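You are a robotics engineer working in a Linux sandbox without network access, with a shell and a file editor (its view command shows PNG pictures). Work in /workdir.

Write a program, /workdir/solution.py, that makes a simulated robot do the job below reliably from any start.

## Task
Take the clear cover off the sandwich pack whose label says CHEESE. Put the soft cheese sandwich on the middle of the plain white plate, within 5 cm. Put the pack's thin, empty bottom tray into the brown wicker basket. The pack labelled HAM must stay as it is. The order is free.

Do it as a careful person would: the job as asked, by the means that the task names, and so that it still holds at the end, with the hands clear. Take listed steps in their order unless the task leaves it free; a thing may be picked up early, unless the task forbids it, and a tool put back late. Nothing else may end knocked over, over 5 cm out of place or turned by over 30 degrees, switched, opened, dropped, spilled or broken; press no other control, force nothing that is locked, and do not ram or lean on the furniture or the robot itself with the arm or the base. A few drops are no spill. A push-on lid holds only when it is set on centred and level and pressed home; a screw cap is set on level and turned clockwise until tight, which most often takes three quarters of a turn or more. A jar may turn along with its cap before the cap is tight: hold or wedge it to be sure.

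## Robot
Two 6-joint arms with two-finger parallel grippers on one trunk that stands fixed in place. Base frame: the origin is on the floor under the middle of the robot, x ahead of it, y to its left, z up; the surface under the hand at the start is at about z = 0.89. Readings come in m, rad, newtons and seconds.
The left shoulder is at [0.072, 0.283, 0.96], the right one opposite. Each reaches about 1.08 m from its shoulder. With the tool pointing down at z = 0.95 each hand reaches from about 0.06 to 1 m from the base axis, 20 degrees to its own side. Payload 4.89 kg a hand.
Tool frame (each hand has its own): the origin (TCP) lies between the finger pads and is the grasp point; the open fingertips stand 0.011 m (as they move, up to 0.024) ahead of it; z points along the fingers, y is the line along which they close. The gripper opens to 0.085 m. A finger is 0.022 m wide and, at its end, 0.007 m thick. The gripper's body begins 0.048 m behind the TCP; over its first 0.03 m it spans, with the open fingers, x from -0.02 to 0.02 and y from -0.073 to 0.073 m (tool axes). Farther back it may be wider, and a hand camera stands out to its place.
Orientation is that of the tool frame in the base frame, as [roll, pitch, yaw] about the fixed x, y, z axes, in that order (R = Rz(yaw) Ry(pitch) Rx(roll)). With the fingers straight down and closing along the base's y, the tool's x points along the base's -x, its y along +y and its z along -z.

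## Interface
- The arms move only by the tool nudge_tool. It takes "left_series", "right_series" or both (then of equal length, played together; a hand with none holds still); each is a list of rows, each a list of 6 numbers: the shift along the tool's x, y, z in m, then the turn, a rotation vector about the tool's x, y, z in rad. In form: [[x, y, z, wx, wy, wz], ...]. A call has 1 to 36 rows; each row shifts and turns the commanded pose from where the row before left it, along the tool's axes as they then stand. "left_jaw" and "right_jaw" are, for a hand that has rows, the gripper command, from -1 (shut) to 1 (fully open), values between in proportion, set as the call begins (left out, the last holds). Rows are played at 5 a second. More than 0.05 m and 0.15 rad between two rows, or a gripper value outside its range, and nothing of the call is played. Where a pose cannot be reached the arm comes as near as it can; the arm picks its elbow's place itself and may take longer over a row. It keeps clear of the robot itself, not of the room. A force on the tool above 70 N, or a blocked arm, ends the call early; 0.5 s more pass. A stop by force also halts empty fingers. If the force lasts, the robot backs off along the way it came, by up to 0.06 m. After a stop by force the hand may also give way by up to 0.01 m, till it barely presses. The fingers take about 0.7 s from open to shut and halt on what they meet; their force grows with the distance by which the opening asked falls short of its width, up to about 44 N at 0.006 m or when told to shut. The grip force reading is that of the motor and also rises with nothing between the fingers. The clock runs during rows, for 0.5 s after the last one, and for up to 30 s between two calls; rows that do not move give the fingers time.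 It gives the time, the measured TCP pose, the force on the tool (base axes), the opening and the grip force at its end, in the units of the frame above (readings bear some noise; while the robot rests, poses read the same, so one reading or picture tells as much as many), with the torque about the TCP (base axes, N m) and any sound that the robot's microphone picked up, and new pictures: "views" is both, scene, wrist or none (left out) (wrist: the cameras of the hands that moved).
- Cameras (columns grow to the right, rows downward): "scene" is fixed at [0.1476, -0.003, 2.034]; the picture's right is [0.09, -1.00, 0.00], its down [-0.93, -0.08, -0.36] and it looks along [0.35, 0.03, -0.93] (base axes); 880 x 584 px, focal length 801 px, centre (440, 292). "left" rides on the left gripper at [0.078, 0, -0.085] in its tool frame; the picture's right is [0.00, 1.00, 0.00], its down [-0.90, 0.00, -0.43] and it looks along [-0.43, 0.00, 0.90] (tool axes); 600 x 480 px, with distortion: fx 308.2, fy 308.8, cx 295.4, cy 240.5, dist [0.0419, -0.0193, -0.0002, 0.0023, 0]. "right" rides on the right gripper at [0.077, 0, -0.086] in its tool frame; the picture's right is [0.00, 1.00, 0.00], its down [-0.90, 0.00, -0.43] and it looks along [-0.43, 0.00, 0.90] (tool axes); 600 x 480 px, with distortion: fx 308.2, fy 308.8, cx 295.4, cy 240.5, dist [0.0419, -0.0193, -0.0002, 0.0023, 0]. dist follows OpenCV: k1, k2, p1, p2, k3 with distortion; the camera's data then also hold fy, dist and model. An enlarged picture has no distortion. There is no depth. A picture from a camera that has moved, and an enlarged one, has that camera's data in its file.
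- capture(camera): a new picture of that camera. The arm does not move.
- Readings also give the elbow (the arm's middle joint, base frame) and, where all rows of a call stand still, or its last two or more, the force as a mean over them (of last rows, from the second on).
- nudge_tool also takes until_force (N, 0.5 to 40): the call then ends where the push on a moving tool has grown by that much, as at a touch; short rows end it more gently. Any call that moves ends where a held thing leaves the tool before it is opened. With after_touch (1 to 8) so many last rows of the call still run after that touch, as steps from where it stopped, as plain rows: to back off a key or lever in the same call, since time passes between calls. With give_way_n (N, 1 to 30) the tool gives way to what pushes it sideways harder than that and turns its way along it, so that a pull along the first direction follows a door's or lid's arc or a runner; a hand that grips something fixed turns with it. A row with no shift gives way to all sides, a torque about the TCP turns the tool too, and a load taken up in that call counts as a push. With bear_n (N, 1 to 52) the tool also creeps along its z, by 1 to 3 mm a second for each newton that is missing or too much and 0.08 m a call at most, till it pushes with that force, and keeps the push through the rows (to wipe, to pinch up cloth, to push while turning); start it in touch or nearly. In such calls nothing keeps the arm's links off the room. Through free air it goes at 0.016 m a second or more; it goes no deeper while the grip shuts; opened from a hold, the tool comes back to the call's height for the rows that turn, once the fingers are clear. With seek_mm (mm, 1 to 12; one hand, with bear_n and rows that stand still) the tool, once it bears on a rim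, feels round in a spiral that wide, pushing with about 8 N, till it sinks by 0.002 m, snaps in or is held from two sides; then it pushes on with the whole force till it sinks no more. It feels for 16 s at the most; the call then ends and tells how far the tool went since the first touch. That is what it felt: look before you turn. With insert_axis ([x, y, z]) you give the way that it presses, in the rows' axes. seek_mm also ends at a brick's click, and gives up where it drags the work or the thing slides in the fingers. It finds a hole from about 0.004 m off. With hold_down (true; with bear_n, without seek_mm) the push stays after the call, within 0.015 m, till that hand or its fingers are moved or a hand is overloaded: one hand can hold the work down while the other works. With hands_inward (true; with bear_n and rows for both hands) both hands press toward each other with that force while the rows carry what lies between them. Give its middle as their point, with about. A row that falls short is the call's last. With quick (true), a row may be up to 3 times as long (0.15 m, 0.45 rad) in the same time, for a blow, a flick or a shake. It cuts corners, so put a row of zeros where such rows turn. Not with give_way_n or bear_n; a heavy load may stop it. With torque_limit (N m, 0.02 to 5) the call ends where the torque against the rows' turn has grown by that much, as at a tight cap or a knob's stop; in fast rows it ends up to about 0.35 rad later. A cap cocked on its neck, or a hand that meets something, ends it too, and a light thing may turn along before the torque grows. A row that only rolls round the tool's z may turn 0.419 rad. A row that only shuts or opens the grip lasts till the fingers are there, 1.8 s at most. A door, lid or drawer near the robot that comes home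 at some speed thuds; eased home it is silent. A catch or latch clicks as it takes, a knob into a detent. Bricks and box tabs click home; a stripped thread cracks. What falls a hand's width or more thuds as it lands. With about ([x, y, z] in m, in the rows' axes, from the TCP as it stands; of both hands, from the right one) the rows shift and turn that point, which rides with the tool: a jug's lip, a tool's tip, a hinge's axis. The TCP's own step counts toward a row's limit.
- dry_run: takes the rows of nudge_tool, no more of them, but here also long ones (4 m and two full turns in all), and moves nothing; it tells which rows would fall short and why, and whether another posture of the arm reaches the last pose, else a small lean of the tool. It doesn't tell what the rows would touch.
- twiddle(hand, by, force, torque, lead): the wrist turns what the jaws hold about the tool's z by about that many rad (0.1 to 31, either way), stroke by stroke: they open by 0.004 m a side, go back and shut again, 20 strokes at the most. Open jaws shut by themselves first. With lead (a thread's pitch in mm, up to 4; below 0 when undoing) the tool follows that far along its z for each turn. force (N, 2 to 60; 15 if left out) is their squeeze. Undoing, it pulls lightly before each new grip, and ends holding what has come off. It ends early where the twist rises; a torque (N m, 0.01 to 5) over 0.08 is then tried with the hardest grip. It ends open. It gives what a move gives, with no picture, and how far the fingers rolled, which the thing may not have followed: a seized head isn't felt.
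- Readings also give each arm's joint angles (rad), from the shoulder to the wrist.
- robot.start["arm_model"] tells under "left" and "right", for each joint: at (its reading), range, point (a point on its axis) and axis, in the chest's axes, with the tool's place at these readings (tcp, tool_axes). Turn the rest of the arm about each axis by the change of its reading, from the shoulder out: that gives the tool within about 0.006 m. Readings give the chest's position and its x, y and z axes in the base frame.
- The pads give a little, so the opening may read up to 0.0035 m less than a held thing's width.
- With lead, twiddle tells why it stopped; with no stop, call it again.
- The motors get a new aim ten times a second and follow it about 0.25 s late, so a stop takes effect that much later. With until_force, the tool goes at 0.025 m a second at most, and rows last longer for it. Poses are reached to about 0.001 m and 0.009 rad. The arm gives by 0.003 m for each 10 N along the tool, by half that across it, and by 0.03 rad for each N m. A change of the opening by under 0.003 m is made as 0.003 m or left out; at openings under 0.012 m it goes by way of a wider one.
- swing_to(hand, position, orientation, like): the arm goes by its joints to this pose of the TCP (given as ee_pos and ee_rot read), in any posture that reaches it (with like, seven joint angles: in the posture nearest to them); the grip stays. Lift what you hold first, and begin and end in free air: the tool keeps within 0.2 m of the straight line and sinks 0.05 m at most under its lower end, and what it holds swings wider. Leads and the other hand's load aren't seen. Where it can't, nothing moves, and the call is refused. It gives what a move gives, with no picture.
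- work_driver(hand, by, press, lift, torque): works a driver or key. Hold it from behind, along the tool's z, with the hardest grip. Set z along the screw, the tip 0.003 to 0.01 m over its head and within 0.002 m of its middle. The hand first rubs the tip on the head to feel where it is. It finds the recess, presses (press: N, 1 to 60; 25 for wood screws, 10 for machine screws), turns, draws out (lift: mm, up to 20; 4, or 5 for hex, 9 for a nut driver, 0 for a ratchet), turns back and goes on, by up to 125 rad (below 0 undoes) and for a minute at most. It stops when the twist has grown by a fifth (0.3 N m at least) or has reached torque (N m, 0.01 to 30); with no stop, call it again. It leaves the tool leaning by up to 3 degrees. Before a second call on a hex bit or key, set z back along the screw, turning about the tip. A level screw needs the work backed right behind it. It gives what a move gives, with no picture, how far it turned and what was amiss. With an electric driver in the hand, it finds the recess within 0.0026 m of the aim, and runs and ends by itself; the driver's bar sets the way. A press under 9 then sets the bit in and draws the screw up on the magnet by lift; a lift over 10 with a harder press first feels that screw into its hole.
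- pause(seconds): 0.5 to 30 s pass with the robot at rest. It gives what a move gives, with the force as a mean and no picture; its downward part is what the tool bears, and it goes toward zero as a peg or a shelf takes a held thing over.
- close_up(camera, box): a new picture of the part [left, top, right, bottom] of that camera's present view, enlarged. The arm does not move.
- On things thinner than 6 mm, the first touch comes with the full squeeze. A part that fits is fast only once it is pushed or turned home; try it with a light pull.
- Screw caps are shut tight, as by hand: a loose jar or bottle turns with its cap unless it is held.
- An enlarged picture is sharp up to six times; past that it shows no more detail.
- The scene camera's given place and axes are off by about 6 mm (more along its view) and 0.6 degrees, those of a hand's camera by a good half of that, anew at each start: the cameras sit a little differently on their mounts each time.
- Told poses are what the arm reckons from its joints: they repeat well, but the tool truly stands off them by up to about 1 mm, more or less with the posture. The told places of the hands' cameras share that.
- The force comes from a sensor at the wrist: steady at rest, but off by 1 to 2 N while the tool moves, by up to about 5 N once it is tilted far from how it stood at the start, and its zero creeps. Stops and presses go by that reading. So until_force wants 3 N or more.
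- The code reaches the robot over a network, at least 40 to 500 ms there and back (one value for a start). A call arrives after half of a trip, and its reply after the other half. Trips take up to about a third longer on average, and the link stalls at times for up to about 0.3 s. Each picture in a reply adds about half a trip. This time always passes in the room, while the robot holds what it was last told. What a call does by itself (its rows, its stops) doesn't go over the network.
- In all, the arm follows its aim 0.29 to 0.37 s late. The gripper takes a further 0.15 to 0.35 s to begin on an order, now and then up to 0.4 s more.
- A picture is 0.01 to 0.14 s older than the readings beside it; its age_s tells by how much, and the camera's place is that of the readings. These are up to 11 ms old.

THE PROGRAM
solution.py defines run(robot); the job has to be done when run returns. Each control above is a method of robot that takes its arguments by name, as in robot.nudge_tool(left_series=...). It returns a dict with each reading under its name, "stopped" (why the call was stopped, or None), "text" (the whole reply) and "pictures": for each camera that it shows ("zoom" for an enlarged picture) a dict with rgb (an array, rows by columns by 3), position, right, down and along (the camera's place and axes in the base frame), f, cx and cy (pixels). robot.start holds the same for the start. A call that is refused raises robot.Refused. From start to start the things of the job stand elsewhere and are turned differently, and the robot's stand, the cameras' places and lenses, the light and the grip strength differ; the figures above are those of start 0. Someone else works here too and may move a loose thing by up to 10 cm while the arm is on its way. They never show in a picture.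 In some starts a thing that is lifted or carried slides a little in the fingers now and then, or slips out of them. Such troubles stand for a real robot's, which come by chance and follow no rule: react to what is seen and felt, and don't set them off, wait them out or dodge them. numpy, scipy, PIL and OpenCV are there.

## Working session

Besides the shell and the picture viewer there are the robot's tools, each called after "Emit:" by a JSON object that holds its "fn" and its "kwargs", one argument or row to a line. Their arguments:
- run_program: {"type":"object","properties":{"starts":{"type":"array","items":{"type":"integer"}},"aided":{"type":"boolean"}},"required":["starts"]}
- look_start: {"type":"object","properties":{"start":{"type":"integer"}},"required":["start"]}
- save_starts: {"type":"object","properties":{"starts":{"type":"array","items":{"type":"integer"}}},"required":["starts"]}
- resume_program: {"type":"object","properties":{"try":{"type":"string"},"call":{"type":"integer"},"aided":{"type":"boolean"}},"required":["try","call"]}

Start 0 reads:
clock: 0.0
left_ee_pos: [0.4605, 0.3198, 1.2094]
left_ee_rot: [-3.141, 0.0, 3.14]
left_wrist_force: [0.0, 0.0, 0.0]
left_moment: [0.0, 0.0, 0.0]
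left_finger_gap: 0.0851
left_grasp_force: 0.1
left_joint angles: [-0.086, -0.223, 0.0, 1.597, 1.374, 1.571, -0.087]
left_elbow: [-0.033, 0.405, 1.374]
right_ee_pos: [0.3697, -0.1188, 1.3025]
right_ee_rot: [3.14, 0.002, -3.141]
right_wrist_force: [0.0, 0.0, 0.0]
right_moment: [0.0, 0.0, 0.0]
right_finger_gap: 0.0851
right_grasp_force: 0.0
right_joint angles: [0.456, -0.11, 0.0, 1.255, 1.147, 1.571, 0.456]
right_elbow: [0.0149, -0.434, 1.382]
chest position: [0.0002, -0.0, 0.9601]
chest axes: [[1.0, -0.0002, 0.0], [0.0002, 1.0, 0.0], [0.0, 0.0, 1.0]]
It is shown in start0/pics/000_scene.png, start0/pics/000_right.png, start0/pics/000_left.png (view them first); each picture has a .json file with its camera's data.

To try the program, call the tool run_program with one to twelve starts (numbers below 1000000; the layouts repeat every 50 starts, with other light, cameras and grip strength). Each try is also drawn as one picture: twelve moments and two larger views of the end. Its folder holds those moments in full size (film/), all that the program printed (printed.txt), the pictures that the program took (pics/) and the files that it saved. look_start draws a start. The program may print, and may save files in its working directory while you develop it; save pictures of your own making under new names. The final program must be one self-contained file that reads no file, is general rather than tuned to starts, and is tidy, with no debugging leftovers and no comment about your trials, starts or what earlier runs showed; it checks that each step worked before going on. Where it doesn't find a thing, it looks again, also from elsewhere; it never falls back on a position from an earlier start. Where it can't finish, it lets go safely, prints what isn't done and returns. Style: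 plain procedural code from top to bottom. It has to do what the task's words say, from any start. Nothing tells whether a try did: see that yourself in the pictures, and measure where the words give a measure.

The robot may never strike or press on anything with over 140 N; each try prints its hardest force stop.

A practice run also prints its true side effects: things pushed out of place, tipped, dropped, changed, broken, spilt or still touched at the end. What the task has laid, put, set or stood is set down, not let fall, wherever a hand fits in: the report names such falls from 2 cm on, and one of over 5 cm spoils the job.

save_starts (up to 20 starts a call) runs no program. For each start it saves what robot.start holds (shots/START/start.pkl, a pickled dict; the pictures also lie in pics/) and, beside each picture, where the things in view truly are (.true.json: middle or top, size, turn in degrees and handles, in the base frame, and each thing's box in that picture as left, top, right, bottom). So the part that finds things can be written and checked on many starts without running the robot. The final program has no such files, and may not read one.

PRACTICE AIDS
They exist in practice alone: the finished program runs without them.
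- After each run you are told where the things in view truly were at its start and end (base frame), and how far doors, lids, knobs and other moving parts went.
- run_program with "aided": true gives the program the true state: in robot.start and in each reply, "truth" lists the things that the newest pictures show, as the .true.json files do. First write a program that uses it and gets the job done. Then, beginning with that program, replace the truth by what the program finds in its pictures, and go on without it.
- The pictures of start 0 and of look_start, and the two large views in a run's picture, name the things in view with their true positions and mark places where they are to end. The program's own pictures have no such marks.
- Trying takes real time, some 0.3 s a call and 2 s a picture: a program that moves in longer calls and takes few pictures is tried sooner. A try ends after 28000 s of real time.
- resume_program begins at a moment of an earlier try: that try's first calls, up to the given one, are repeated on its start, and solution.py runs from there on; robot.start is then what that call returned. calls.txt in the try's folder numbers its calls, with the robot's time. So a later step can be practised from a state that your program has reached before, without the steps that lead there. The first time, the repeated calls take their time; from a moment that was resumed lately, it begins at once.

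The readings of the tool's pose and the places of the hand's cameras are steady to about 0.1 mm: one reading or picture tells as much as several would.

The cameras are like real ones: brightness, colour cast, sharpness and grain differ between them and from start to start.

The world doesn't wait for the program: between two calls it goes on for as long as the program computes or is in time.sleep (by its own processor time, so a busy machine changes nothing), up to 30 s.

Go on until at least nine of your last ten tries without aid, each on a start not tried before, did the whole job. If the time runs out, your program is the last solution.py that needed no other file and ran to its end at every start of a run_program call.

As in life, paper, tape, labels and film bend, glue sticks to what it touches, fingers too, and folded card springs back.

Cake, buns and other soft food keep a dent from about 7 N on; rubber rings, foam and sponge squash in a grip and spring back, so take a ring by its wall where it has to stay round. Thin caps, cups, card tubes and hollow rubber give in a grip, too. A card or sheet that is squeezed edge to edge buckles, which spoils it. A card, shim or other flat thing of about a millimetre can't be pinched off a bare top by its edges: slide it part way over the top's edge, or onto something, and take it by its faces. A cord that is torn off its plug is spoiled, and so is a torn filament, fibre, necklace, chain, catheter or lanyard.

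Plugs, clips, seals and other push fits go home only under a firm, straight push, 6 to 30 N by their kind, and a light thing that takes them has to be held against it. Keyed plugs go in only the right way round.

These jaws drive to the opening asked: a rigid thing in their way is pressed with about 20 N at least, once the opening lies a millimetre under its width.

```bash
cd /workdir; ls -laR . | head -50; cat start0/pics/*.json; nproc; free -g; python3 -c "import cv2,numpy,scipy;print(cv2.__version__,numpy.__version__,scipy.__version__)"; pip list 2>/dev/null
```

```text
.:
total 16
drwxr-xr-x  4 agent agent 4096 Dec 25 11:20 .
drwxr-xr-x 22 root  root  4096 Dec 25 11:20 ..
drwxr-xr-x  2 agent agent 4096 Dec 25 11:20 pics
drwxr-xr-x  3 agent agent 4096 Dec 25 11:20 start0

./pics:
total 8
drwxr-xr-x 2 agent agent 4096 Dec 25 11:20 .
drwxr-xr-x 4 agent agent 4096 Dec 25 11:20 ..

./start0:
total 12
drwxr-xr-x 3 agent agent 4096 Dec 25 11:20 .
drwxr-xr-x 4 agent agent 4096 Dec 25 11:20 ..
drwxr-xr-x 2 agent agent 4096 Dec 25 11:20 pics

./start0/pics:
total 1472
drwxr-xr-x 2 agent agent   4096 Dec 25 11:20 .
drwxr-xr-x 3 agent agent   4096 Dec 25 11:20 ..
-rw-r--r-- 1 agent agent    273 Jan  1  1970 000_left.json
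-rw-r--r-- 1 agent agent 362833 Jan  1  1970 000_left.png
-rw-r--r-- 1 agent agent    275 Jan  1  1970 000_right.json
-rw-r--r-- 1 agent agent 381419 Jan  1  1970 000_right.png
-rw-r--r-- 1 agent agent    197 Jan  1  1970 000_scene.json
-rw-r--r-- 1 agent agent 733304 Jan  1  1970 000_scene.png
{"position": [0.383, 0.319, 1.2961], "right": [0.0032, 1.0, 0.0008], "down": [0.9027, -0.0033, 0.4302], "along": [0.4302, -0.0007, -0.9027], "f": 308.2, "cx": 295.4, "cy": 240.5, "fy": 308.8, "dist": [0.0419, -0.0193, -0.0002, 0.0023, 0], "model": "radial", "age_s": 0.045}{"position": [0.2915, -0.1183, 1.3885], "right": [0.0004, 1.0, 0.0017], "down": [0.9022, -0.0011, 0.4312], "along": [0.4312, 0.0013, -0.9022], "f": 308.2, "cx": 295.4, "cy": 240.5, "fy": 308.8, "dist": [0.0419, -0.0193, -0.0002, 0.0023, 0], "model": "radial", "age_s": 0.031}{"position": [0.1476, -0.003, 2.034], "right": [0.0886, -0.9961, 0.0], "down": [-0.9311, -0.0828, -0.3552], "along": [0.3538, 0.0315, -0.9348], "f": 800.7, "cx": 440.0, "cy": 292.0, "age_s": 0.066}2
               total        used        free      shared  buff/cache   available
Mem:               3           0           3           0           0           3
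Swap:              0           0           0
4.12.0 2.3.5 1.16.1
```

View /workdir/start0/pics/000_scene.png

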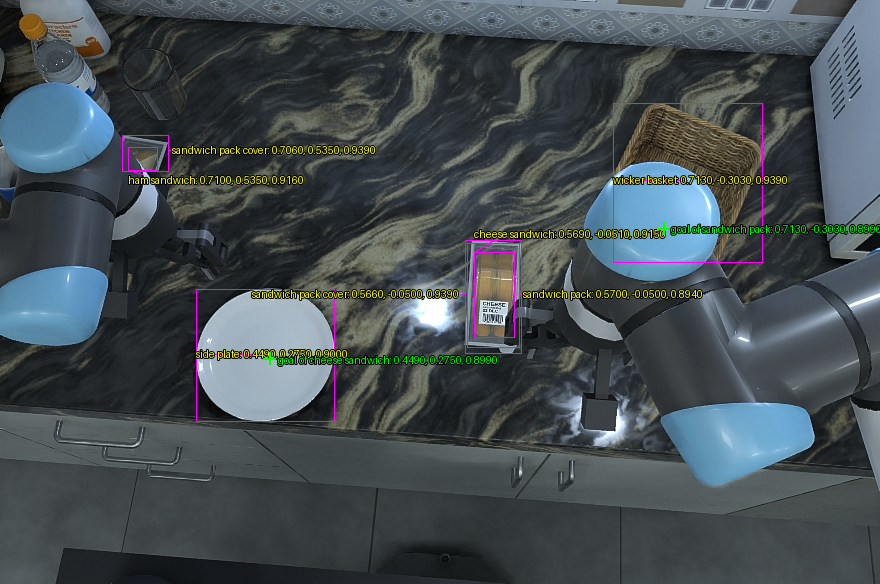

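View /workdir/start0/pics/000_right.png

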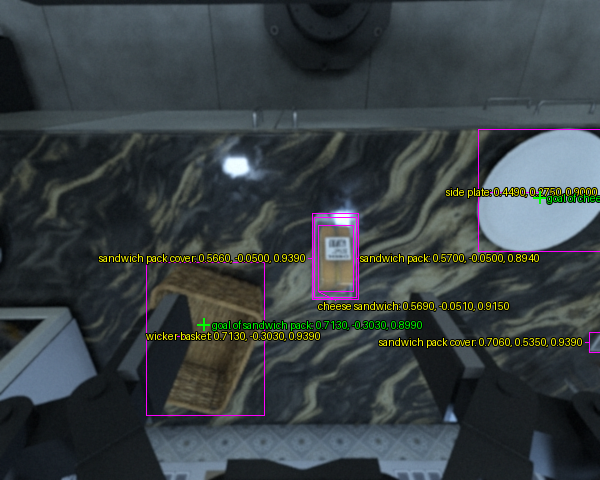

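View /workdir/start0/pics/000_left.png

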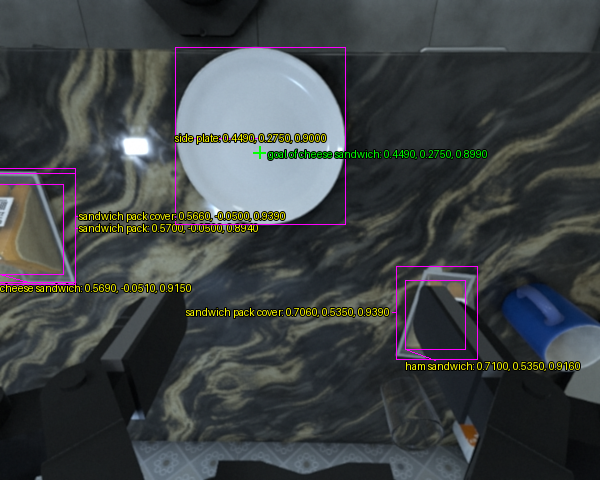

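Emit:
{"fn": "save_starts", "kwargs": {
  "starts": [0,1,2,3,4,5,6,7,8,9,10,11,12,13,14,15,16,17,18,19]
}}

```text
shots/0: start.pkl, pics/000_scene.true.json, pics/000_right.true.json, pics/000_left.true.json
shots/1: start.pkl, pics/000_scene.true.json, pics/000_right.true.json, pics/000_left.true.json
shots/2: start.pkl, pics/000_scene.true.json, pics/000_right.true.json, pics/000_left.true.json
shots/3: start.pkl, pics/000_scene.true.json, pics/000_right.true.json, pics/000_left.true.json
shots/4: start.pkl, pics/000_scene.true.json, pics/000_right.true.json, pics/000_left.true.json
shots/5: start.pkl, pics/000_scene.true.json, pics/000_right.true.json, pics/000_left.true.json
shots/6: start.pkl, pics/000_scene.true.json, pics/000_right.true.json, pics/000_left.true.json
shots/7: start.pkl, pics/000_scene.true.json, pics/000_right.true.json, pics/000_left.true.json
shots/8: start.pkl, pics/000_scene.true.json, pics/000_right.true.json, pics/000_left.true.json
shots/9: start.pkl, pics/000_scene.true.json, pics/000_right.true.json, pics/000_left.true.json
shots/10: start.pkl, pics/000_scene.true.json, pics/000_right.true.json, pics/000_left.true.json
shots/11: start.pkl, pics/000_scene.true.json, pics/000_right.true.json, pics/000_left.true.json
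shots/12: start.pkl, pics/000_scene.true.json, pics/000_right.true.json, pics/000_left.true.json
shots/13: start.pkl, pics/000_scene.true.json, pics/000_right.true.json, pics/000_left.true.json
shots/14: start.pkl, pics/000_scene.true.json, pics/000_right.true.json, pics/000_left.true.json
shots/15: start.pkl, pics/000_scene.true.json, pics/000_right.true.json, pics/000_left.true.json
shots/16: start.pkl, pics/000_scene.true.json, pics/000_right.true.json, pics/000_left.true.json
shots/17: start.pkl, pics/000_scene.true.json, pics/000_right.true.json, pics/000_left.true.json
shots/18: start.pkl, pics/000_scene.true.json, pics/000_right.true.json, pics/000_left.true.json
shots/19: start.pkl, pics/000_scene.true.json, pics/000_right.true.json, pics/000_left.true.json
```

Emit:
{"fn": "look_start", "kwargs": {
  "start": 1
}}

```text
clock: 0.0
left_ee_pos: [0.4938, 0.2658, 1.2409]
left_ee_rot: [-3.142, 0.0, 3.141]
left_wrist_force: [0.0, 0.0, 0.0]
left_moment: [0.0, 0.0, 0.0]
left_finger_gap: 0.0853
left_grasp_force: 0.1
left_joint angles: [0.045, -0.093, 0.0, 1.405, 1.314, 1.571, 0.045]
left_elbow: [0.021, 0.415, 1.3829]
right_ee_pos: [0.5189, -0.2117, 1.2041]
right_ee_rot: [-3.141, 0.0, -3.141]
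right_wrist_force: [0.0, 0.0, 0.0]
right_moment: [0.0, 0.0, 0.0]
right_finger_gap: 0.0853
right_grasp_force: 0.2
right_joint angles: [0.157, -0.003, 0.0, 1.417, 1.415, 1.571, 0.157]
right_elbow: [0.058, -0.4128, 1.3849]
chest position: [0.0001, -0.0002, 0.9599]
chest axes: [[1.0, -0.0002, 0.0], [0.0002, 1.0, 0.0], [0.0, 0.0, 1.0]]
pictures: runs/002_start1/pics/000_scene.png, runs/002_start1/pics/000_right.png, runs/002_start1/pics/000_left.png
```

```bash
cd /workdir; ls -R shots/0; cat shots/0/pics/000_scene.true.json; echo; python3 -c "
import pickle
d=pickle.load(open('shots/0/start.pkl','rb'))
for k,v in d.items():
    if k!='pictures': print(k,v)
    else:
        for c,p in v.items(): print(c,{a:(b if a!='rgb' else b.shape) for a,b in p.items()})
"
```

```text
shots/0:
pics
start.pkl

shots/0/pics:
000_left.json
000_left.png
000_left.true.json
000_right.json
000_right.png
000_right.true.json
000_scene.json
000_scene.png
000_scene.true.json
{"time_s": 0.0, "things": [{"name": "sandwich pack", "centre": [0.57, -0.05, 0.894], "size": [0.07, 0.162, 0.009], "yaw": -90.0, "tilt": 0, "foot_top_z": [0.89, 0.899], "box": [467, 243, 519, 347]}, {"name": "cheese sandwich", "centre": [0.569, -0.051, 0.915], "corners": [[0.633, -0.074, 0.9], [0.632, -0.027, 0.899], [0.506, -0.026, 0.899], [0.506, -0.074, 0.899]], "top_z": 0.956, "box": [474, 252, 514, 337]}, {"name": "side plate", "centre": [0.449, 0.275, 0.9], "size": [0.2, 0.197, 0.02], "yaw": 121.0, "tilt": 0, "foot_top_z": [0.89, 0.91], "box": [196, 289, 334, 421]}, {"name": "wicker basket", "centre": [0.713, -0.303, 0.939], "size": [0.27, 0.188, 0.098], "yaw": -23.0, "tilt": 0, "foot_top_z": [0.89, 0.987], "box": [613, 103, 762, 262]}, {"name": "sandwich pack cover", "centre": [0.566, -0.05, 0.939], "size": [0.076, 0.176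, 0.08], "yaw": -90.0, "tilt": 0, "foot_top_z": [0.899, 0.979], "box": [465, 240, 521, 353]}, {"name": "sandwich pack cover", "centre": [0.706, 0.535, 0.939], "size": [0.076, 0.176, 0.08], "yaw": -96.0, "tilt": 0, "foot_top_z": [0.899, 0.979], "box": [122, 135, 168, 171]}, {"name": "ham sandwich", "centre": [0.71, 0.535, 0.916], "corners": [[0.775, 0.552, 0.9], [0.649, 0.566, 0.899], [0.644, 0.517, 0.899], [0.769, 0.504, 0.899]], "top_z": 0.955, "box": [128, 147, 157, 170]}]}
stopped None
text clock: 0.0
left_ee_pos: [0.4605, 0.3198, 1.2094]
left_ee_rot: [-3.141, 0.0, 3.14]
left_wrist_force: [0.0, 0.0, 0.0]
left_moment: [0.0, 0.0, 0.0]
left_finger_gap: 0.0851
left_grasp_force: 0.1
left_joint angles: [-0.086, -0.223, 0.0, 1.597, 1.374, 1.571, -0.087]
left_elbow: [-0.033, 0.405, 1.374]
right_ee_pos: [0.3697, -0.1188, 1.3025]
right_ee_rot: [3.14, 0.002, -3.141]
right_wrist_force: [0.0, 0.0, 0.0]
right_moment: [0.0, 0.0, 0.0]
right_finger_gap: 0.0851
right_grasp_force: 0.0
right_joint angles: [0.456, -0.11, 0.0, 1.255, 1.147, 1.571, 0.456]
right_elbow: [0.0149, -0.434, 1.382]
chest position: [0.0002, -0.0, 0.9601]
chest axes: [[1.0, -0.0002, 0.0], [0.0002, 1.0, 0.0], [0.0, 0.0, 1.0]]
clock 0.0
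left_ee_pos [0.4605, 0.3198, 1.2094]
left_ee_rot [-3.141, 0.0, 3.14]
left_wrist_force [0.0, 0.0, 0.0]
left_moment [0.0, 0.0, 0.0]
left_finger_gap 0.0851
left_grasp_force 0.1
left_joint angles [-0.086, -0.223, 0.0, 1.597, 1.374, 1.571, -0.087]
left_elbow [-0.033, 0.405, 1.374]
right_ee_pos [0.3697, -0.1188, 1.3025]
right_ee_rot [3.14, 0.002, -3.141]
right_wrist_force [0.0, 0.0, 0.0]
right_moment [0.0, 0.0, 0.0]
right_finger_gap 0.0851
right_grasp_force 0.0
right_joint angles [0.456, -0.11, 0.0, 1.255, 1.147, 1.571, 0.456]
right_elbow [0.0149, -0.434, 1.382]
chest position [0.0002, -0.0, 0.9601]
chest axes [[1.0, -0.0002, 0.0], [0.0002, 1.0, 0.0], [0.0, 0.0, 1.0]]
scene {'position': array([ 0.1476, -0.003 ,  2.034 ]), 'right': array([ 0.0886, -0.9961,  0.    ]), 'down': array([-0.9311, -0.0828, -0.3552]), 'along': array([ 0.3538,  0.0315, -0.9348]), 'f': 800.7, 'cx': 440.0, 'cy': 292.0, 'age_s': 0.066, 'rgb': (584, 880, 3)}
right {'position': array([ 0.2915, -0.1183,  1.3885]), 'right': array([4.0e-04, 1.0e+00, 1.7e-03]), 'down': array([ 0.9022, -0.0011,  0.4312]), 'along': array([ 0.4312,  0.0013, -0.9022]), 'f': 308.2, 'cx': 295.4, 'cy': 240.5, 'fy': 308.8, 'dist': array([ 0.0419, -0.0193, -0.0002,  0.0023,  0.    ]), 'model': 'radial', 'age_s': 0.031, 'rgb': (480, 600, 3)}
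left {'position': array([0.383 , 0.319 , 1.2961]), 'right': array([3.2e-03, 1.0e+00, 8.0e-04]), 'down': array([ 0.9027, -0.0033,  0.4302]), 'along': array([ 4.302e-01, -7.000e-04, -9.027e-01]), 'f': 308.2, 'cx': 295.4, 'cy': 240.5, 'fy': 308.8, 'dist': array([ 0.0419, -0.0193, -0.0002,  0.0023,  0.    ]), 'model': 'radial', 'age_s': 0.045, 'rgb': (480, 600, 3)}
arm_model {'left': {'at': [-0.08552, -0.22305, 0.0, 1.59628, 1.37305, 1.57097, -0.08709], 'range': [[-2.96706, 2.96706], [-1.65806, 1.95477], [0.0, 0.0], [0.03491, 2.86234], [-1.15192, 4.76475], [-2.96706, 2.96706], [-3.05433, 3.05433]], 'point': [[0.06, 0.42, 0.0], [0.0718, 0.2825, 0.0], [0.0718, 0.2825, 0.0], [-0.0331, 0.405, 0.4145], [0.3499, 0.4378, 0.4914], [0.3607, 0.3113, 0.4914], [0.4604, 0.3198, 0.3914]], 'axis': [[0.0, 0.0, -1.0], [-0.0854, 0.9963, 0.0], [0.0, 0.0, 0.0], [-0.0854, 0.9963, 0.0], [0.0854, -0.9963, 0.0], [0.9963, 0.0854, -0.0002], [0.0002, -0.0001, 1.0]], 'slides': [False, False, False, False, False, False, False], 'tcp': [0.4603, 0.3198, 0.2493], 'tool_axes': [[-1.0, 0.0016, 0.0002], [0.0016, 1.0, 0.0001], [-0.0002, 0.0001, -1.0]]}, 'right': {'at': [0.45605, -0.11013, 0.0, 1.25524, 1.14686, 1.57045, 0.45501], 'range': [[-2.96706, 2.96706], [-1.65806, 1.95477], [0.0, 0.0], [0.03491, 2.86234], [-1.15192, 4.76475], [-2.96706, 2.96706], [-3.05433, 3.05433]], 'point': [[0.06, -0.42, 0.0], [-0.0008, -0.2961, 0.0], [-0.0008, -0.2961, 0.0], [0.015, -0.4343, 0.4224], [0.3355, -0.277, 0.5843], [0.2796, -0.163, 0.5843], [0.3695, -0.1189, 0.4844]], 'axis': [[0.0, 0.0, 1.0], [-0.4404, 0.8978, 0.0], [0.0, 0.0, 0.0], [-0.4404, 0.8978, 0.0], [0.4404, -0.8978, 0.0], [-0.8978, -0.4404, -0.0016], [0.0013, 0.001, -1.0]], 'slides': [False, False, False, False, False, False, False], 'tcp': [0.3697, -0.1187, 0.3424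], 'tool_axes': [[-1.0, -0.001, -0.0013], [-0.001, 1.0, 0.001], [0.0013, 0.001, -1.0]]}}
```

View /workdir/runs/002_start1/pics/000_scene.png

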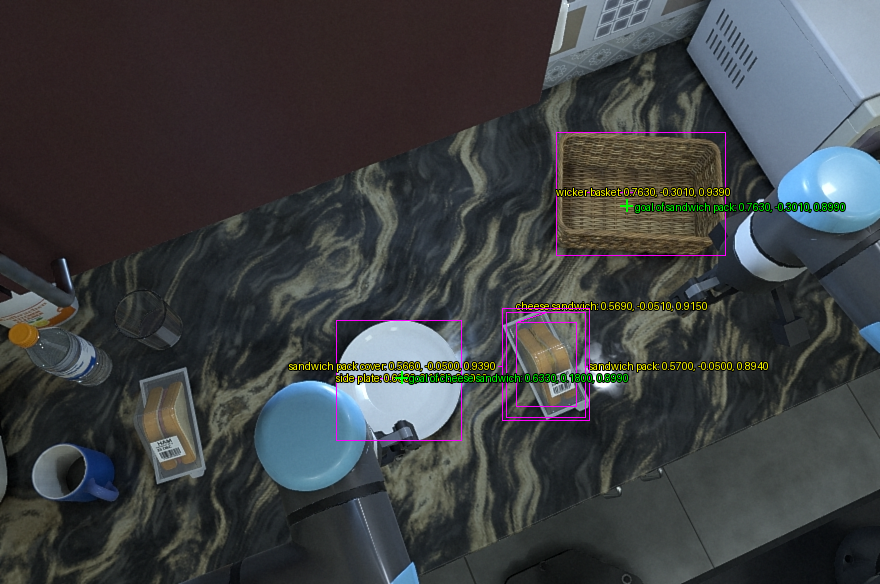

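Emit:
{"fn": "save_starts", "kwargs": {
  "starts": [20,21,22,23,24,25,26,27,28,29,30,31,32,33,34,35,36,37,38,39]
}}

```text
shots/20: start.pkl, pics/000_scene.true.json, pics/000_right.true.json, pics/000_left.true.json
shots/21: start.pkl, pics/000_scene.true.json, pics/000_right.true.json, pics/000_left.true.json
shots/22: start.pkl, pics/000_scene.true.json, pics/000_right.true.json, pics/000_left.true.json
shots/23: start.pkl, pics/000_scene.true.json, pics/000_right.true.json, pics/000_left.true.json
shots/24: start.pkl, pics/000_scene.true.json, pics/000_right.true.json, pics/000_left.true.json
shots/25: start.pkl, pics/000_scene.true.json, pics/000_right.true.json, pics/000_left.true.json
shots/26: start.pkl, pics/000_scene.true.json, pics/000_right.true.json, pics/000_left.true.json
shots/27: start.pkl, pics/000_scene.true.json, pics/000_right.true.json, pics/000_left.true.json
shots/28: start.pkl, pics/000_scene.true.json, pics/000_right.true.json, pics/000_left.true.json
shots/29: start.pkl, pics/000_scene.true.json, pics/000_right.true.json, pics/000_left.true.json
shots/30: start.pkl, pics/000_scene.true.json, pics/000_right.true.json, pics/000_left.true.json
shots/31: start.pkl, pics/000_scene.true.json, pics/000_right.true.json, pics/000_left.true.json
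shots/32: start.pkl, pics/000_scene.true.json, pics/000_right.true.json, pics/000_left.true.json
shots/33: start.pkl, pics/000_scene.true.json, pics/000_right.true.json, pics/000_left.true.json
shots/34: start.pkl, pics/000_scene.true.json, pics/000_right.true.json, pics/000_left.true.json
shots/35: start.pkl, pics/000_scene.true.json, pics/000_right.true.json, pics/000_left.true.json
shots/36: start.pkl, pics/000_scene.true.json, pics/000_right.true.json, pics/000_left.true.json
shots/37: start.pkl, pics/000_scene.true.json, pics/000_right.true.json, pics/000_left.true.json
shots/38: start.pkl, pics/000_scene.true.json, pics/000_right.true.json, pics/000_left.true.json
shots/39: start.pkl, pics/000_scene.true.json, pics/000_right.true.json, pics/000_left.true.json
```

```bash
cd /workdir; cat > truth.py <<'E'
import json,pickle,numpy as np
def things(s):
    out=[]
    for c in ['scene','left','right']:
        for t in json.load(open(f'shots/{s}/pics/000_{c}.true.json'))['things']:
            if not any(o['name']==t['name'] and o['centre']==t['centre'] for o in out): out.append(t)
    return out
if __name__=='__main__':
  for s in range(40):
    d=pickle.load(open(f'shots/{s}/start.pkl','rb'))
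    p=d['pictures']['scene']
    print(s,'cam',p['position'],p['along'],p['f'],'L',d['left_ee_pos'],'R',d['right_ee_pos'])
    for t in sorted(things(s),key=lambda t:t['name']):
        print('    ',t['name'],t['centre'],t.get('size'),t.get('yaw'),t.get('foot_top_z',t.get('top_z')))
E
python3 truth.py | head -150
python3 -c "
from PIL import Image
for k in range(5):
    im=Image.new('RGB',(880*2,584*4))
    for i in range(8):
        im.paste(Image.open(f'shots/{k*8+i}/pics/000_scene.png'),(880*(i%2),584*(i//2)))
    im.save(f'pics/sheet{k}.png')
"
```

```text
0 cam [ 0.1476 -0.003   2.034 ] [ 0.3538  0.0315 -0.9348] 800.7 L [0.4605, 0.3198, 1.2094] R [0.3697, -0.1188, 1.3025]
     cheese sandwich [0.569, -0.051, 0.915] None None 0.956
     ham sandwich [0.71, 0.535, 0.916] None None 0.955
     sandwich pack [0.57, -0.05, 0.894] [0.07, 0.162, 0.009] -90.0 [0.89, 0.899]
     sandwich pack cover [0.566, -0.05, 0.939] [0.076, 0.176, 0.08] -90.0 [0.899, 0.979]
     sandwich pack cover [0.706, 0.535, 0.939] [0.076, 0.176, 0.08] -96.0 [0.899, 0.979]
     side plate [0.449, 0.275, 0.9] [0.2, 0.197, 0.02] 121.0 [0.89, 0.91]
     wicker basket [0.713, -0.303, 0.939] [0.27, 0.188, 0.098] -23.0 [0.89, 0.987]
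1 cam [0.3938 0.2133 2.0432] [ 0.2909 -0.1226 -0.9489] 711.8 L [0.4938, 0.2658, 1.2409] R [0.5189, -0.2117, 1.2041]
     cheese sandwich [0.569, -0.051, 0.915] None None 0.956
     sandwich pack [0.57, -0.05, 0.894] [0.07, 0.162, 0.009] -90.0 [0.89, 0.899]
     sandwich pack cover [0.566, -0.05, 0.939] [0.076, 0.176, 0.08] -90.0 [0.899, 0.979]
     side plate [0.633, 0.18, 0.9] [0.2, 0.197, 0.02] 81.0 [0.89, 0.91]
     wicker basket [0.763, -0.301, 0.939] [0.27, 0.188, 0.098] -117.0 [0.89, 0.987]
2 cam [ 0.4114 -0.0913  2.0863] [ 0.1806  0.057  -0.9819] 691.2 L [0.5014, 0.2503, 1.2387] R [0.4447, -0.1658, 1.2092]
     cheese sandwich [0.619, -0.1, 0.915] None None 0.956
     sandwich pack [0.62, -0.1, 0.894] [0.07, 0.162, 0.009] -90.0 [0.89, 0.899]
     sandwich pack cover [0.616, -0.1, 0.939] [0.076, 0.176, 0.08] -90.0 [0.899, 0.979]
     side plate [0.604, 0.155, 0.9] [0.2, 0.197, 0.02] 3.0 [0.89, 0.91]
     wicker basket [0.765, -0.407, 0.939] [0.27, 0.188, 0.098] 22.0 [0.89, 0.987]
3 cam [0.4562 0.0344 2.0796] [ 0.1095 -0.0112 -0.9939] 712.0 L [0.4984, 0.2556, 1.2216] R [0.3675, -0.1227, 1.2806]
     cheese sandwich [0.619, -0.051, 0.915] None None 0.956
     sandwich pack [0.62, -0.05, 0.894] [0.07, 0.162, 0.009] -90.0 [0.89, 0.899]
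     sandwich pack cover [0.616, -0.05, 0.939] [0.076, 0.176, 0.08] -90.0 [0.899, 0.979]
     side plate [0.601, 0.15, 0.9] [0.2, 0.197, 0.02] -100.0 [0.89, 0.91]
     wicker basket [0.617, -0.365, 0.939] [0.27, 0.188, 0.098] 55.0 [0.89, 0.987]
4 cam [0.5279 0.08   2.1404] [ 0.0805 -0.0148 -0.9966] 652.2 L [0.4875, 0.3575, 1.2394] R [0.4595, -0.1164, 1.2216]
     cheese sandwich [0.669, -0.051, 0.915] None None 0.956
     sandwich pack [0.67, -0.05, 0.894] [0.07, 0.162, 0.009] -90.0 [0.89, 0.899]
     sandwich pack cover [0.666, -0.05, 0.939] [0.076, 0.176, 0.08] -90.0 [0.899, 0.979]
     side plate [0.56, 0.4, 0.9] [0.2, 0.197, 0.02] -121.0 [0.89, 0.91]
     wicker basket [0.781, -0.329, 0.939] [0.27, 0.188, 0.098] 168.0 [0.89, 0.987]
5 cam [0.489  0.0099 2.0886] [ 0.1624 -0.035  -0.9861] 719.7 L [0.351, 0.1661, 1.2872] R [0.4392, -0.1801, 1.2413]
     cheese sandwich [0.669, -0.1, 0.915] None None 0.956
     sandwich pack [0.67, -0.1, 0.894] [0.07, 0.162, 0.009] -90.0 [0.89, 0.899]
     sandwich pack cover [0.666, -0.1, 0.939] [0.076, 0.176, 0.08] -90.0 [0.899, 0.979]
     side plate [0.694, 0.113, 0.9] [0.2, 0.197, 0.02] -29.0 [0.89, 0.91]
     wicker basket [0.687, -0.413, 0.939] [0.27, 0.188, 0.098] -159.0 [0.89, 0.987]
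6 cam [ 0.4187 -0.1438  2.0711] [ 0.2513  0.052  -0.9665] 674.4 L [0.4528, 0.1411, 1.2278] R [0.3615, -0.1408, 1.277]
     cheese sandwich [0.669, -0.15, 0.915] None None 0.956
     sandwich pack [0.67, -0.15, 0.894] [0.07, 0.162, 0.009] -90.0 [0.89, 0.899]
     side plate [0.836, 0.131, 0.9] [0.2, 0.197, 0.02] 93.0 [0.89, 0.91]
     wicker basket [0.743, -0.501, 0.939] [0.27, 0.188, 0.098] -92.0 [0.89, 0.987]
7 cam [0.4027 0.1861 2.0264] [ 0.194  -0.1683 -0.9665] 591.2 L [0.494, 0.2641, 1.2477] R [0.3625, -0.1375, 1.2729]
     cheese sandwich [0.569, -0.1, 0.915] None None 0.956
     sandwich pack [0.57, -0.1, 0.894] [0.07, 0.162, 0.009] -90.0 [0.89, 0.899]
     sandwich pack cover [0.566, -0.1, 0.939] [0.076, 0.176, 0.08] -90.0 [0.899, 0.979]
     sandwich pack cover [0.706, 0.485, 0.939] [0.076, 0.176, 0.08] -96.0 [0.899, 0.979]
     side plate [0.65, 0.072, 0.9] [0.2, 0.197, 0.02] 83.0 [0.89, 0.91]
     wicker basket [0.66, -0.319, 0.939] [0.27, 0.188, 0.098] 48.0 [0.89, 0.987]
8 cam [ 0.4514 -0.284   2.112 ] [ 0.2407  0.1772 -0.9543] 717.0 L [0.3661, 0.1288, 1.2534] R [0.5019, -0.2492, 1.2286]
     cheese sandwich [0.619, -0.151, 0.915] None None 0.956
     sandwich pack [0.62, -0.15, 0.894] [0.07, 0.162, 0.009] -90.0 [0.89, 0.899]
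     sandwich pack cover [0.616, -0.15, 0.939] [0.076, 0.176, 0.08] -90.0 [0.899, 0.979]
     side plate [0.578, 0.04, 0.9] [0.2, 0.197, 0.02] 36.0 [0.89, 0.91]
     wicker basket [0.794, -0.47, 0.939] [0.27, 0.188, 0.098] -23.0 [0.89, 0.987]
9 cam [ 0.4038 -0.152   2.0748] [ 0.2107  0.0514 -0.9762] 757.4 L [0.4435, 0.1683, 1.2349] R [0.426, -0.2079, 1.2471]
     cheese sandwich [0.619, -0.151, 0.915] None None 0.956
     sandwich pack [0.62, -0.15, 0.894] [0.07, 0.162, 0.009] -90.0 [0.89, 0.899]
     sandwich pack cover [0.616, -0.15, 0.939] [0.076, 0.176, 0.08] -90.0 [0.899, 0.979]
     side plate [0.723, 0.174, 0.9] [0.2, 0.197, 0.02] 169.0 [0.89, 0.91]
     wicker basket [0.799, -0.409, 0.939] [0.27, 0.188, 0.098] 56.0 [0.89, 0.987]
10 cam [ 0.3158 -0.2219  2.0517] [ 0.3483  0.1415 -0.9266] 714.2 L [0.3669, 0.1264, 1.2913] R [0.3638, -0.136, 1.2583]
     cheese sandwich [0.619, -0.15, 0.915] None None 0.956
     sandwich pack [0.62, -0.15, 0.894] [0.07, 0.162, 0.009] -90.0 [0.89, 0.899]
     sandwich pack cover [0.616, -0.15, 0.939] [0.076, 0.176, 0.08] -90.0 [0.899, 0.979]
     side plate [0.72, 0.157, 0.9] [0.2, 0.197, 0.02] -68.0 [0.89, 0.91]
     wicker basket [0.737, -0.435, 0.939] [0.27, 0.188, 0.098] 65.0 [0.89, 0.987]
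11 cam [ 0.7043 -0.788   1.7377] [-0.0264  0.7073 -0.7064] 551.2 L [0.4666, 0.3104, 1.2551] R [0.4638, -0.1014, 1.2004]
     cheese sandwich [0.619, -0.051, 0.915] None None 0.956
     sandwich pack [0.62, -0.05, 0.894] [0.07, 0.162, 0.009] -90.0 [0.89, 0.899]
     sandwich pack cover [0.616, -0.05, 0.939] [0.076, 0.176, 0.08] -90.0 [0.899, 0.979]
     side plate [0.678, 0.267, 0.9] [0.2, 0.197, 0.02] 170.0 [0.89, 0.91]
     wicker basket [0.827, -0.32, 0.939] [0.27, 0.188, 0.098] 76.0 [0.89, 0.987]
12 cam [ 0.3829 -0.2422  2.0679] [ 0.2318  0.1821 -0.9556] 669.7 L [0.3499, 0.1668, 1.2926] R [0.4061, -0.2454, 1.2979]
     cheese sandwich [0.569, -0.15, 0.915] None None 0.956
     sandwich pack [0.57, -0.15, 0.894] [0.07, 0.162, 0.009] -90.0 [0.89, 0.899]
     sandwich pack cover [0.566, -0.15, 0.939] [0.076, 0.176, 0.08] -90.0 [0.899, 0.979]
     side plate [0.486, 0.082, 0.9] [0.2, 0.197, 0.02] -166.0 [0.89, 0.91]
     wicker basket [0.659, -0.364, 0.939] [0.27, 0.188, 0.098] 118.0 [0.89, 0.987]
13 cam [0.3929 0.0943 2.0588] [ 0.317  -0.1348 -0.9388] 640.3 L [0.3662, 0.128, 1.2755] R [0.4953, -0.2624, 1.231]
     cheese sandwich [0.619, -0.151, 0.915] None None 0.956
     sandwich pack [0.62, -0.15, 0.894] [0.07, 0.162, 0.009] -90.0 [0.89, 0.899]
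     sandwich pack cover [0.616, -0.15, 0.939] [0.076, 0.176, 0.08] -90.0 [0.899, 0.979]
     side plate [0.813, 0.1, 0.9] [0.2, 0.197, 0.02] -11.0 [0.89, 0.91]
     wicker basket [0.852, -0.431, 0.939] [0.27, 0.188, 0.098] 97.0 [0.89, 0.987]
14 cam [0.4216 0.1847 2.1131] [ 0.1986 -0.1629 -0.9665] 619.6 L [0.432, 0.1961, 1.2337] R [0.38, -0.0781, 1.2475]
     cheese sandwich [0.619, -0.101, 0.915] None None 0.956
     sandwich pack [0.62, -0.1, 0.894] [0.07, 0.162, 0.009] -90.0 [0.89, 0.899]
     sandwich pack cover [0.616, -0.1, 0.939] [0.076, 0.176, 0.08] -90.0 [0.899, 0.979]
     side plate [0.542, 0.393, 0.9] [0.2, 0.197, 0.02] -4.0 [0.89, 0.91]
     wicker basket [0.726, -0.341, 0.939] [0.27, 0.188, 0.098] 124.0 [0.89, 0.987]
15 cam [0.377  0.0221 2.0636] [ 0.3126 -0.0174 -0.9497] 793.0 L [0.443, 0.1678, 1.2349] R [0.3622, -0.1388, 1.2691]
     cheese sandwich [0.619, -0.1, 0.915] None None 0.956
     sandwich pack [0.62, -0.1, 0.894] [0.07, 0.162, 0.009] -90.0 [0.89, 0.899]
     sandwich pack cover [0.616, -0.1, 0.939] [0.076, 0.176, 0.08] -90.0 [0.899, 0.979]
     side plate [0.755, 0.093, 0.9] [0.2, 0.197, 0.02] -106.0 [0.89, 0.91]
     wicker basket [0.775, -0.369, 0.939] [0.27, 0.188, 0.098] -67.0 [0.89, 0.987]
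16 cam [ 0.4108 -0.1861  2.0551] [ 0.2666  0.2209 -0.9381] 684.8 L [0.351, 0.1655, 1.2947] R [0.4496, -0.1524, 1.2422]
     cheese sandwich [0.619, -0.051, 0.915] None None 0.956
     sandwich pack [0.62, -0.05, 0.894] [0.07, 0.162, 0.009] -90.0 [0.89, 0.899]
     sandwich pack cover [0.616, -0.05, 0.939] [0.076, 0.176, 0.08] -90.0 [0.899, 0.979]
     side plate [0.521, 0.247, 0.9] [0.2, 0.197, 0.02] -54.0 [0.89, 0.91]
     wicker basket [0.763, -0.271, 0.939] [0.27, 0.188, 0.098] 22.0 [0.89, 0.987]
17 cam [0.4541 0.2555 2.333 ] [ 0.1645 -0.1598 -0.9734] 802.3 L [0.4314, 0.197, 1.274] R [0.5154, -0.2197, 1.2223]
     cheese sandwich [0.619, -0.101, 0.915] None None 0.956
     sandwich pack [0.62, -0.1, 0.894] [0.07, 0.162, 0.009] -90.0 [0.89, 0.899]
     sandwich pack cover [0.616, -0.1, 0.939] [0.076, 0.176, 0.08] -90.0 [0.899, 0.979]
     side plate [0.748, 0.112, 0.9] [0.2, 0.197, 0.02] 138.0 [0.89, 0.91]
     wicker basket [0.645, -0.317, 0.939] [0.27, 0.188, 0.098] 30.0 [0.89, 0.987]
18 cam [ 0.5165 -0.1539  2.1281] [ 0.1935  0.0947 -0.9765] 714.2 L [0.4191, 0.2226, 1.287] R [0.3517, -0.164, 1.2925]
     cheese sandwich [0.669, -0.1, 0.915] None None 0.956
     sandwich pack [0.67, -0.1, 0.894] [0.07, 0.162, 0.009] -90.0 [0.89, 0.899]
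     side plate [0.737, 0.156, 0.9] [0.2, 0.197, 0.02] 153.0 [0.89, 0.91]
     wicker basket [0.943, -0.362, 0.939] [0.27, 0.188, 0.098] 125.0 [0.89, 0.987]
19 cam [ 0.617  -0.9756  1.6636] [-0.0025  0.8275 -0.5614] 788.0 L [0.4534, 0.14, 1.2327] R [0.3425, -0.1826, 1.2936]
     cheese sandwich [0.619, -0.15, 0.915] None None 0.956
     sandwich pack [0.62, -0.15, 0.894] [0.07, 0.162, 0.009] -90.0 [0.89, 0.899]
     sandwich pack cover [0.616, -0.15, 0.939] [0.076, 0.176, 0.08] -90.0 [0.899, 0.979]
     side plate [0.563, 0.04, 0.9] [0.2, 0.197, 0.02] -19.0 [0.89, 0.91]
     wicker basket [0.823, -0.414, 0.939] [0.27, 0.188, 0.098] 133.0 [0.89, 0.987]
20 cam [ 0.3722 -0.3604  2.026 ] [ 0.233   0.2442 -0.9413] 542.9 L [0.3695, 0.1177, 1.2782] R [0.4045, -0.247, 1.2769]
     cheese sandwich [0.569, -0.151, 0.915] None None 0.956
     sandwich pack [0.57, -0.15, 0.894] [0.07, 0.162, 0.009] -90.0 [0.89, 0.899]
     sandwich pack cover [0.566, -0.15, 0.939] [0.076, 0.176, 0.08] -90.0 [0.899, 0.979]
     side plate [0.743, 0.15, 0.9] [0.2, 0.197, 0.02] 104.0 [0.89, 0.91]
     wicker basket [0.637, -0.483, 0.939] [0.27, 0.188, 0.098] -86.0 [0.89, 0.987]
21 cam [ 0.4591 -0.138   2.0666] [ 0.2299  0.1092 -0.9671] 706.1 L [0.362, 0.1398, 1.2856] R [0.4528, -0.1422, 1.2116]
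     cheese sandwich [0.669, -0.1, 0.915] None None 0.956
     sandwich pack [0.67, -0.1, 0.894] [0.07, 0.162, 0.009] -90.0 [0.89, 0.899]
     sandwich pack cover [0.666, -0.1, 0.939] [0.076, 0.176, 0.08] -90.0 [0.899, 0.979]
     side plate [0.677, 0.187, 0.9] [0.2, 0.197, 0.02] -70.0 [0.89, 0.91]
     wicker basket [0.647, -0.387, 0.939] [0.27, 0.188, 0.098] -113.0 [0.89, 0.987]
22 cam [ 0.3686 -0.0172  2.0945] [ 0.216   0.0405 -0.9756] 713.4 L [0.4349, 0.1892, 1.262] R [0.3732, -0.1049, 1.3033]
     cheese sandwich [0.619, -0.101, 0.915] None None 0.956
     sandwich pack [0.62, -0.1, 0.894] [0.07, 0.162, 0.009] -90.0 [0.89, 0.899]
     sandwich pack cover [0.616, -0.1, 0.939] [0.076, 0.176, 0.08] -90.0 [0.899, 0.979]
     side plate [0.487, 0.173, 0.9] [0.2, 0.197, 0.02] -86.0 [0.89, 0.91]
     wicker basket [0.864, -0.341, 0.939] [0.27, 0.188, 0.098] -178.0 [0.89, 0.987]
23 cam [ 0.2543 -0.0756  2.0661] [ 0.3249  0.0953 -0.9409] 802.3 L [0.4782, 0.2933, 1.2591] R [0.4529, -0.1411, 1.2061]
     cheese sandwich [0.569, -0.05, 0.915] None None 0.956
     sandwich pack [0.57, -0.05, 0.894] [0.07, 0.162, 0.009] -90.0 [0.89, 0.899]
     sandwich pack cover [0.566, -0.05, 0.939] [0.076, 0.176, 0.08] -90.0 [0.899, 0.979]
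     side plate [0.493, 0.353, 0.9] [0.2, 0.197, 0.02] -76.0 [0.89, 0.91]
     wicker basket [0.784, -0.263, 0.939] [0.27, 0.188, 0.098] -113.0 [0.89, 0.987]
24 cam [0.4323 0.1827 2.0691] [ 0.298  -0.1644 -0.9403] 566.7 L [0.4925, 0.2675, 1.237] R [0.4498, -0.1501, 1.2065]
     cheese sandwich [0.619, -0.1, 0.915] None None 0.956
     sandwich pack [0.62, -0.1, 0.894] [0.07, 0.162, 0.009] -90.0 [0.89, 0.899]
     sandwich pack cover [0.616, -0.1, 0.939] [0.076, 0.176, 0.08] -90.0 [0.899, 0.979]
     side plate [0.672, 0.093, 0.9] [0.2, 0.197, 0.02] -129.0 [0.89, 0.91]Exception ignored on flushing sys.stdout:
BrokenPipeError: [Errno 32] Broken pipe
```

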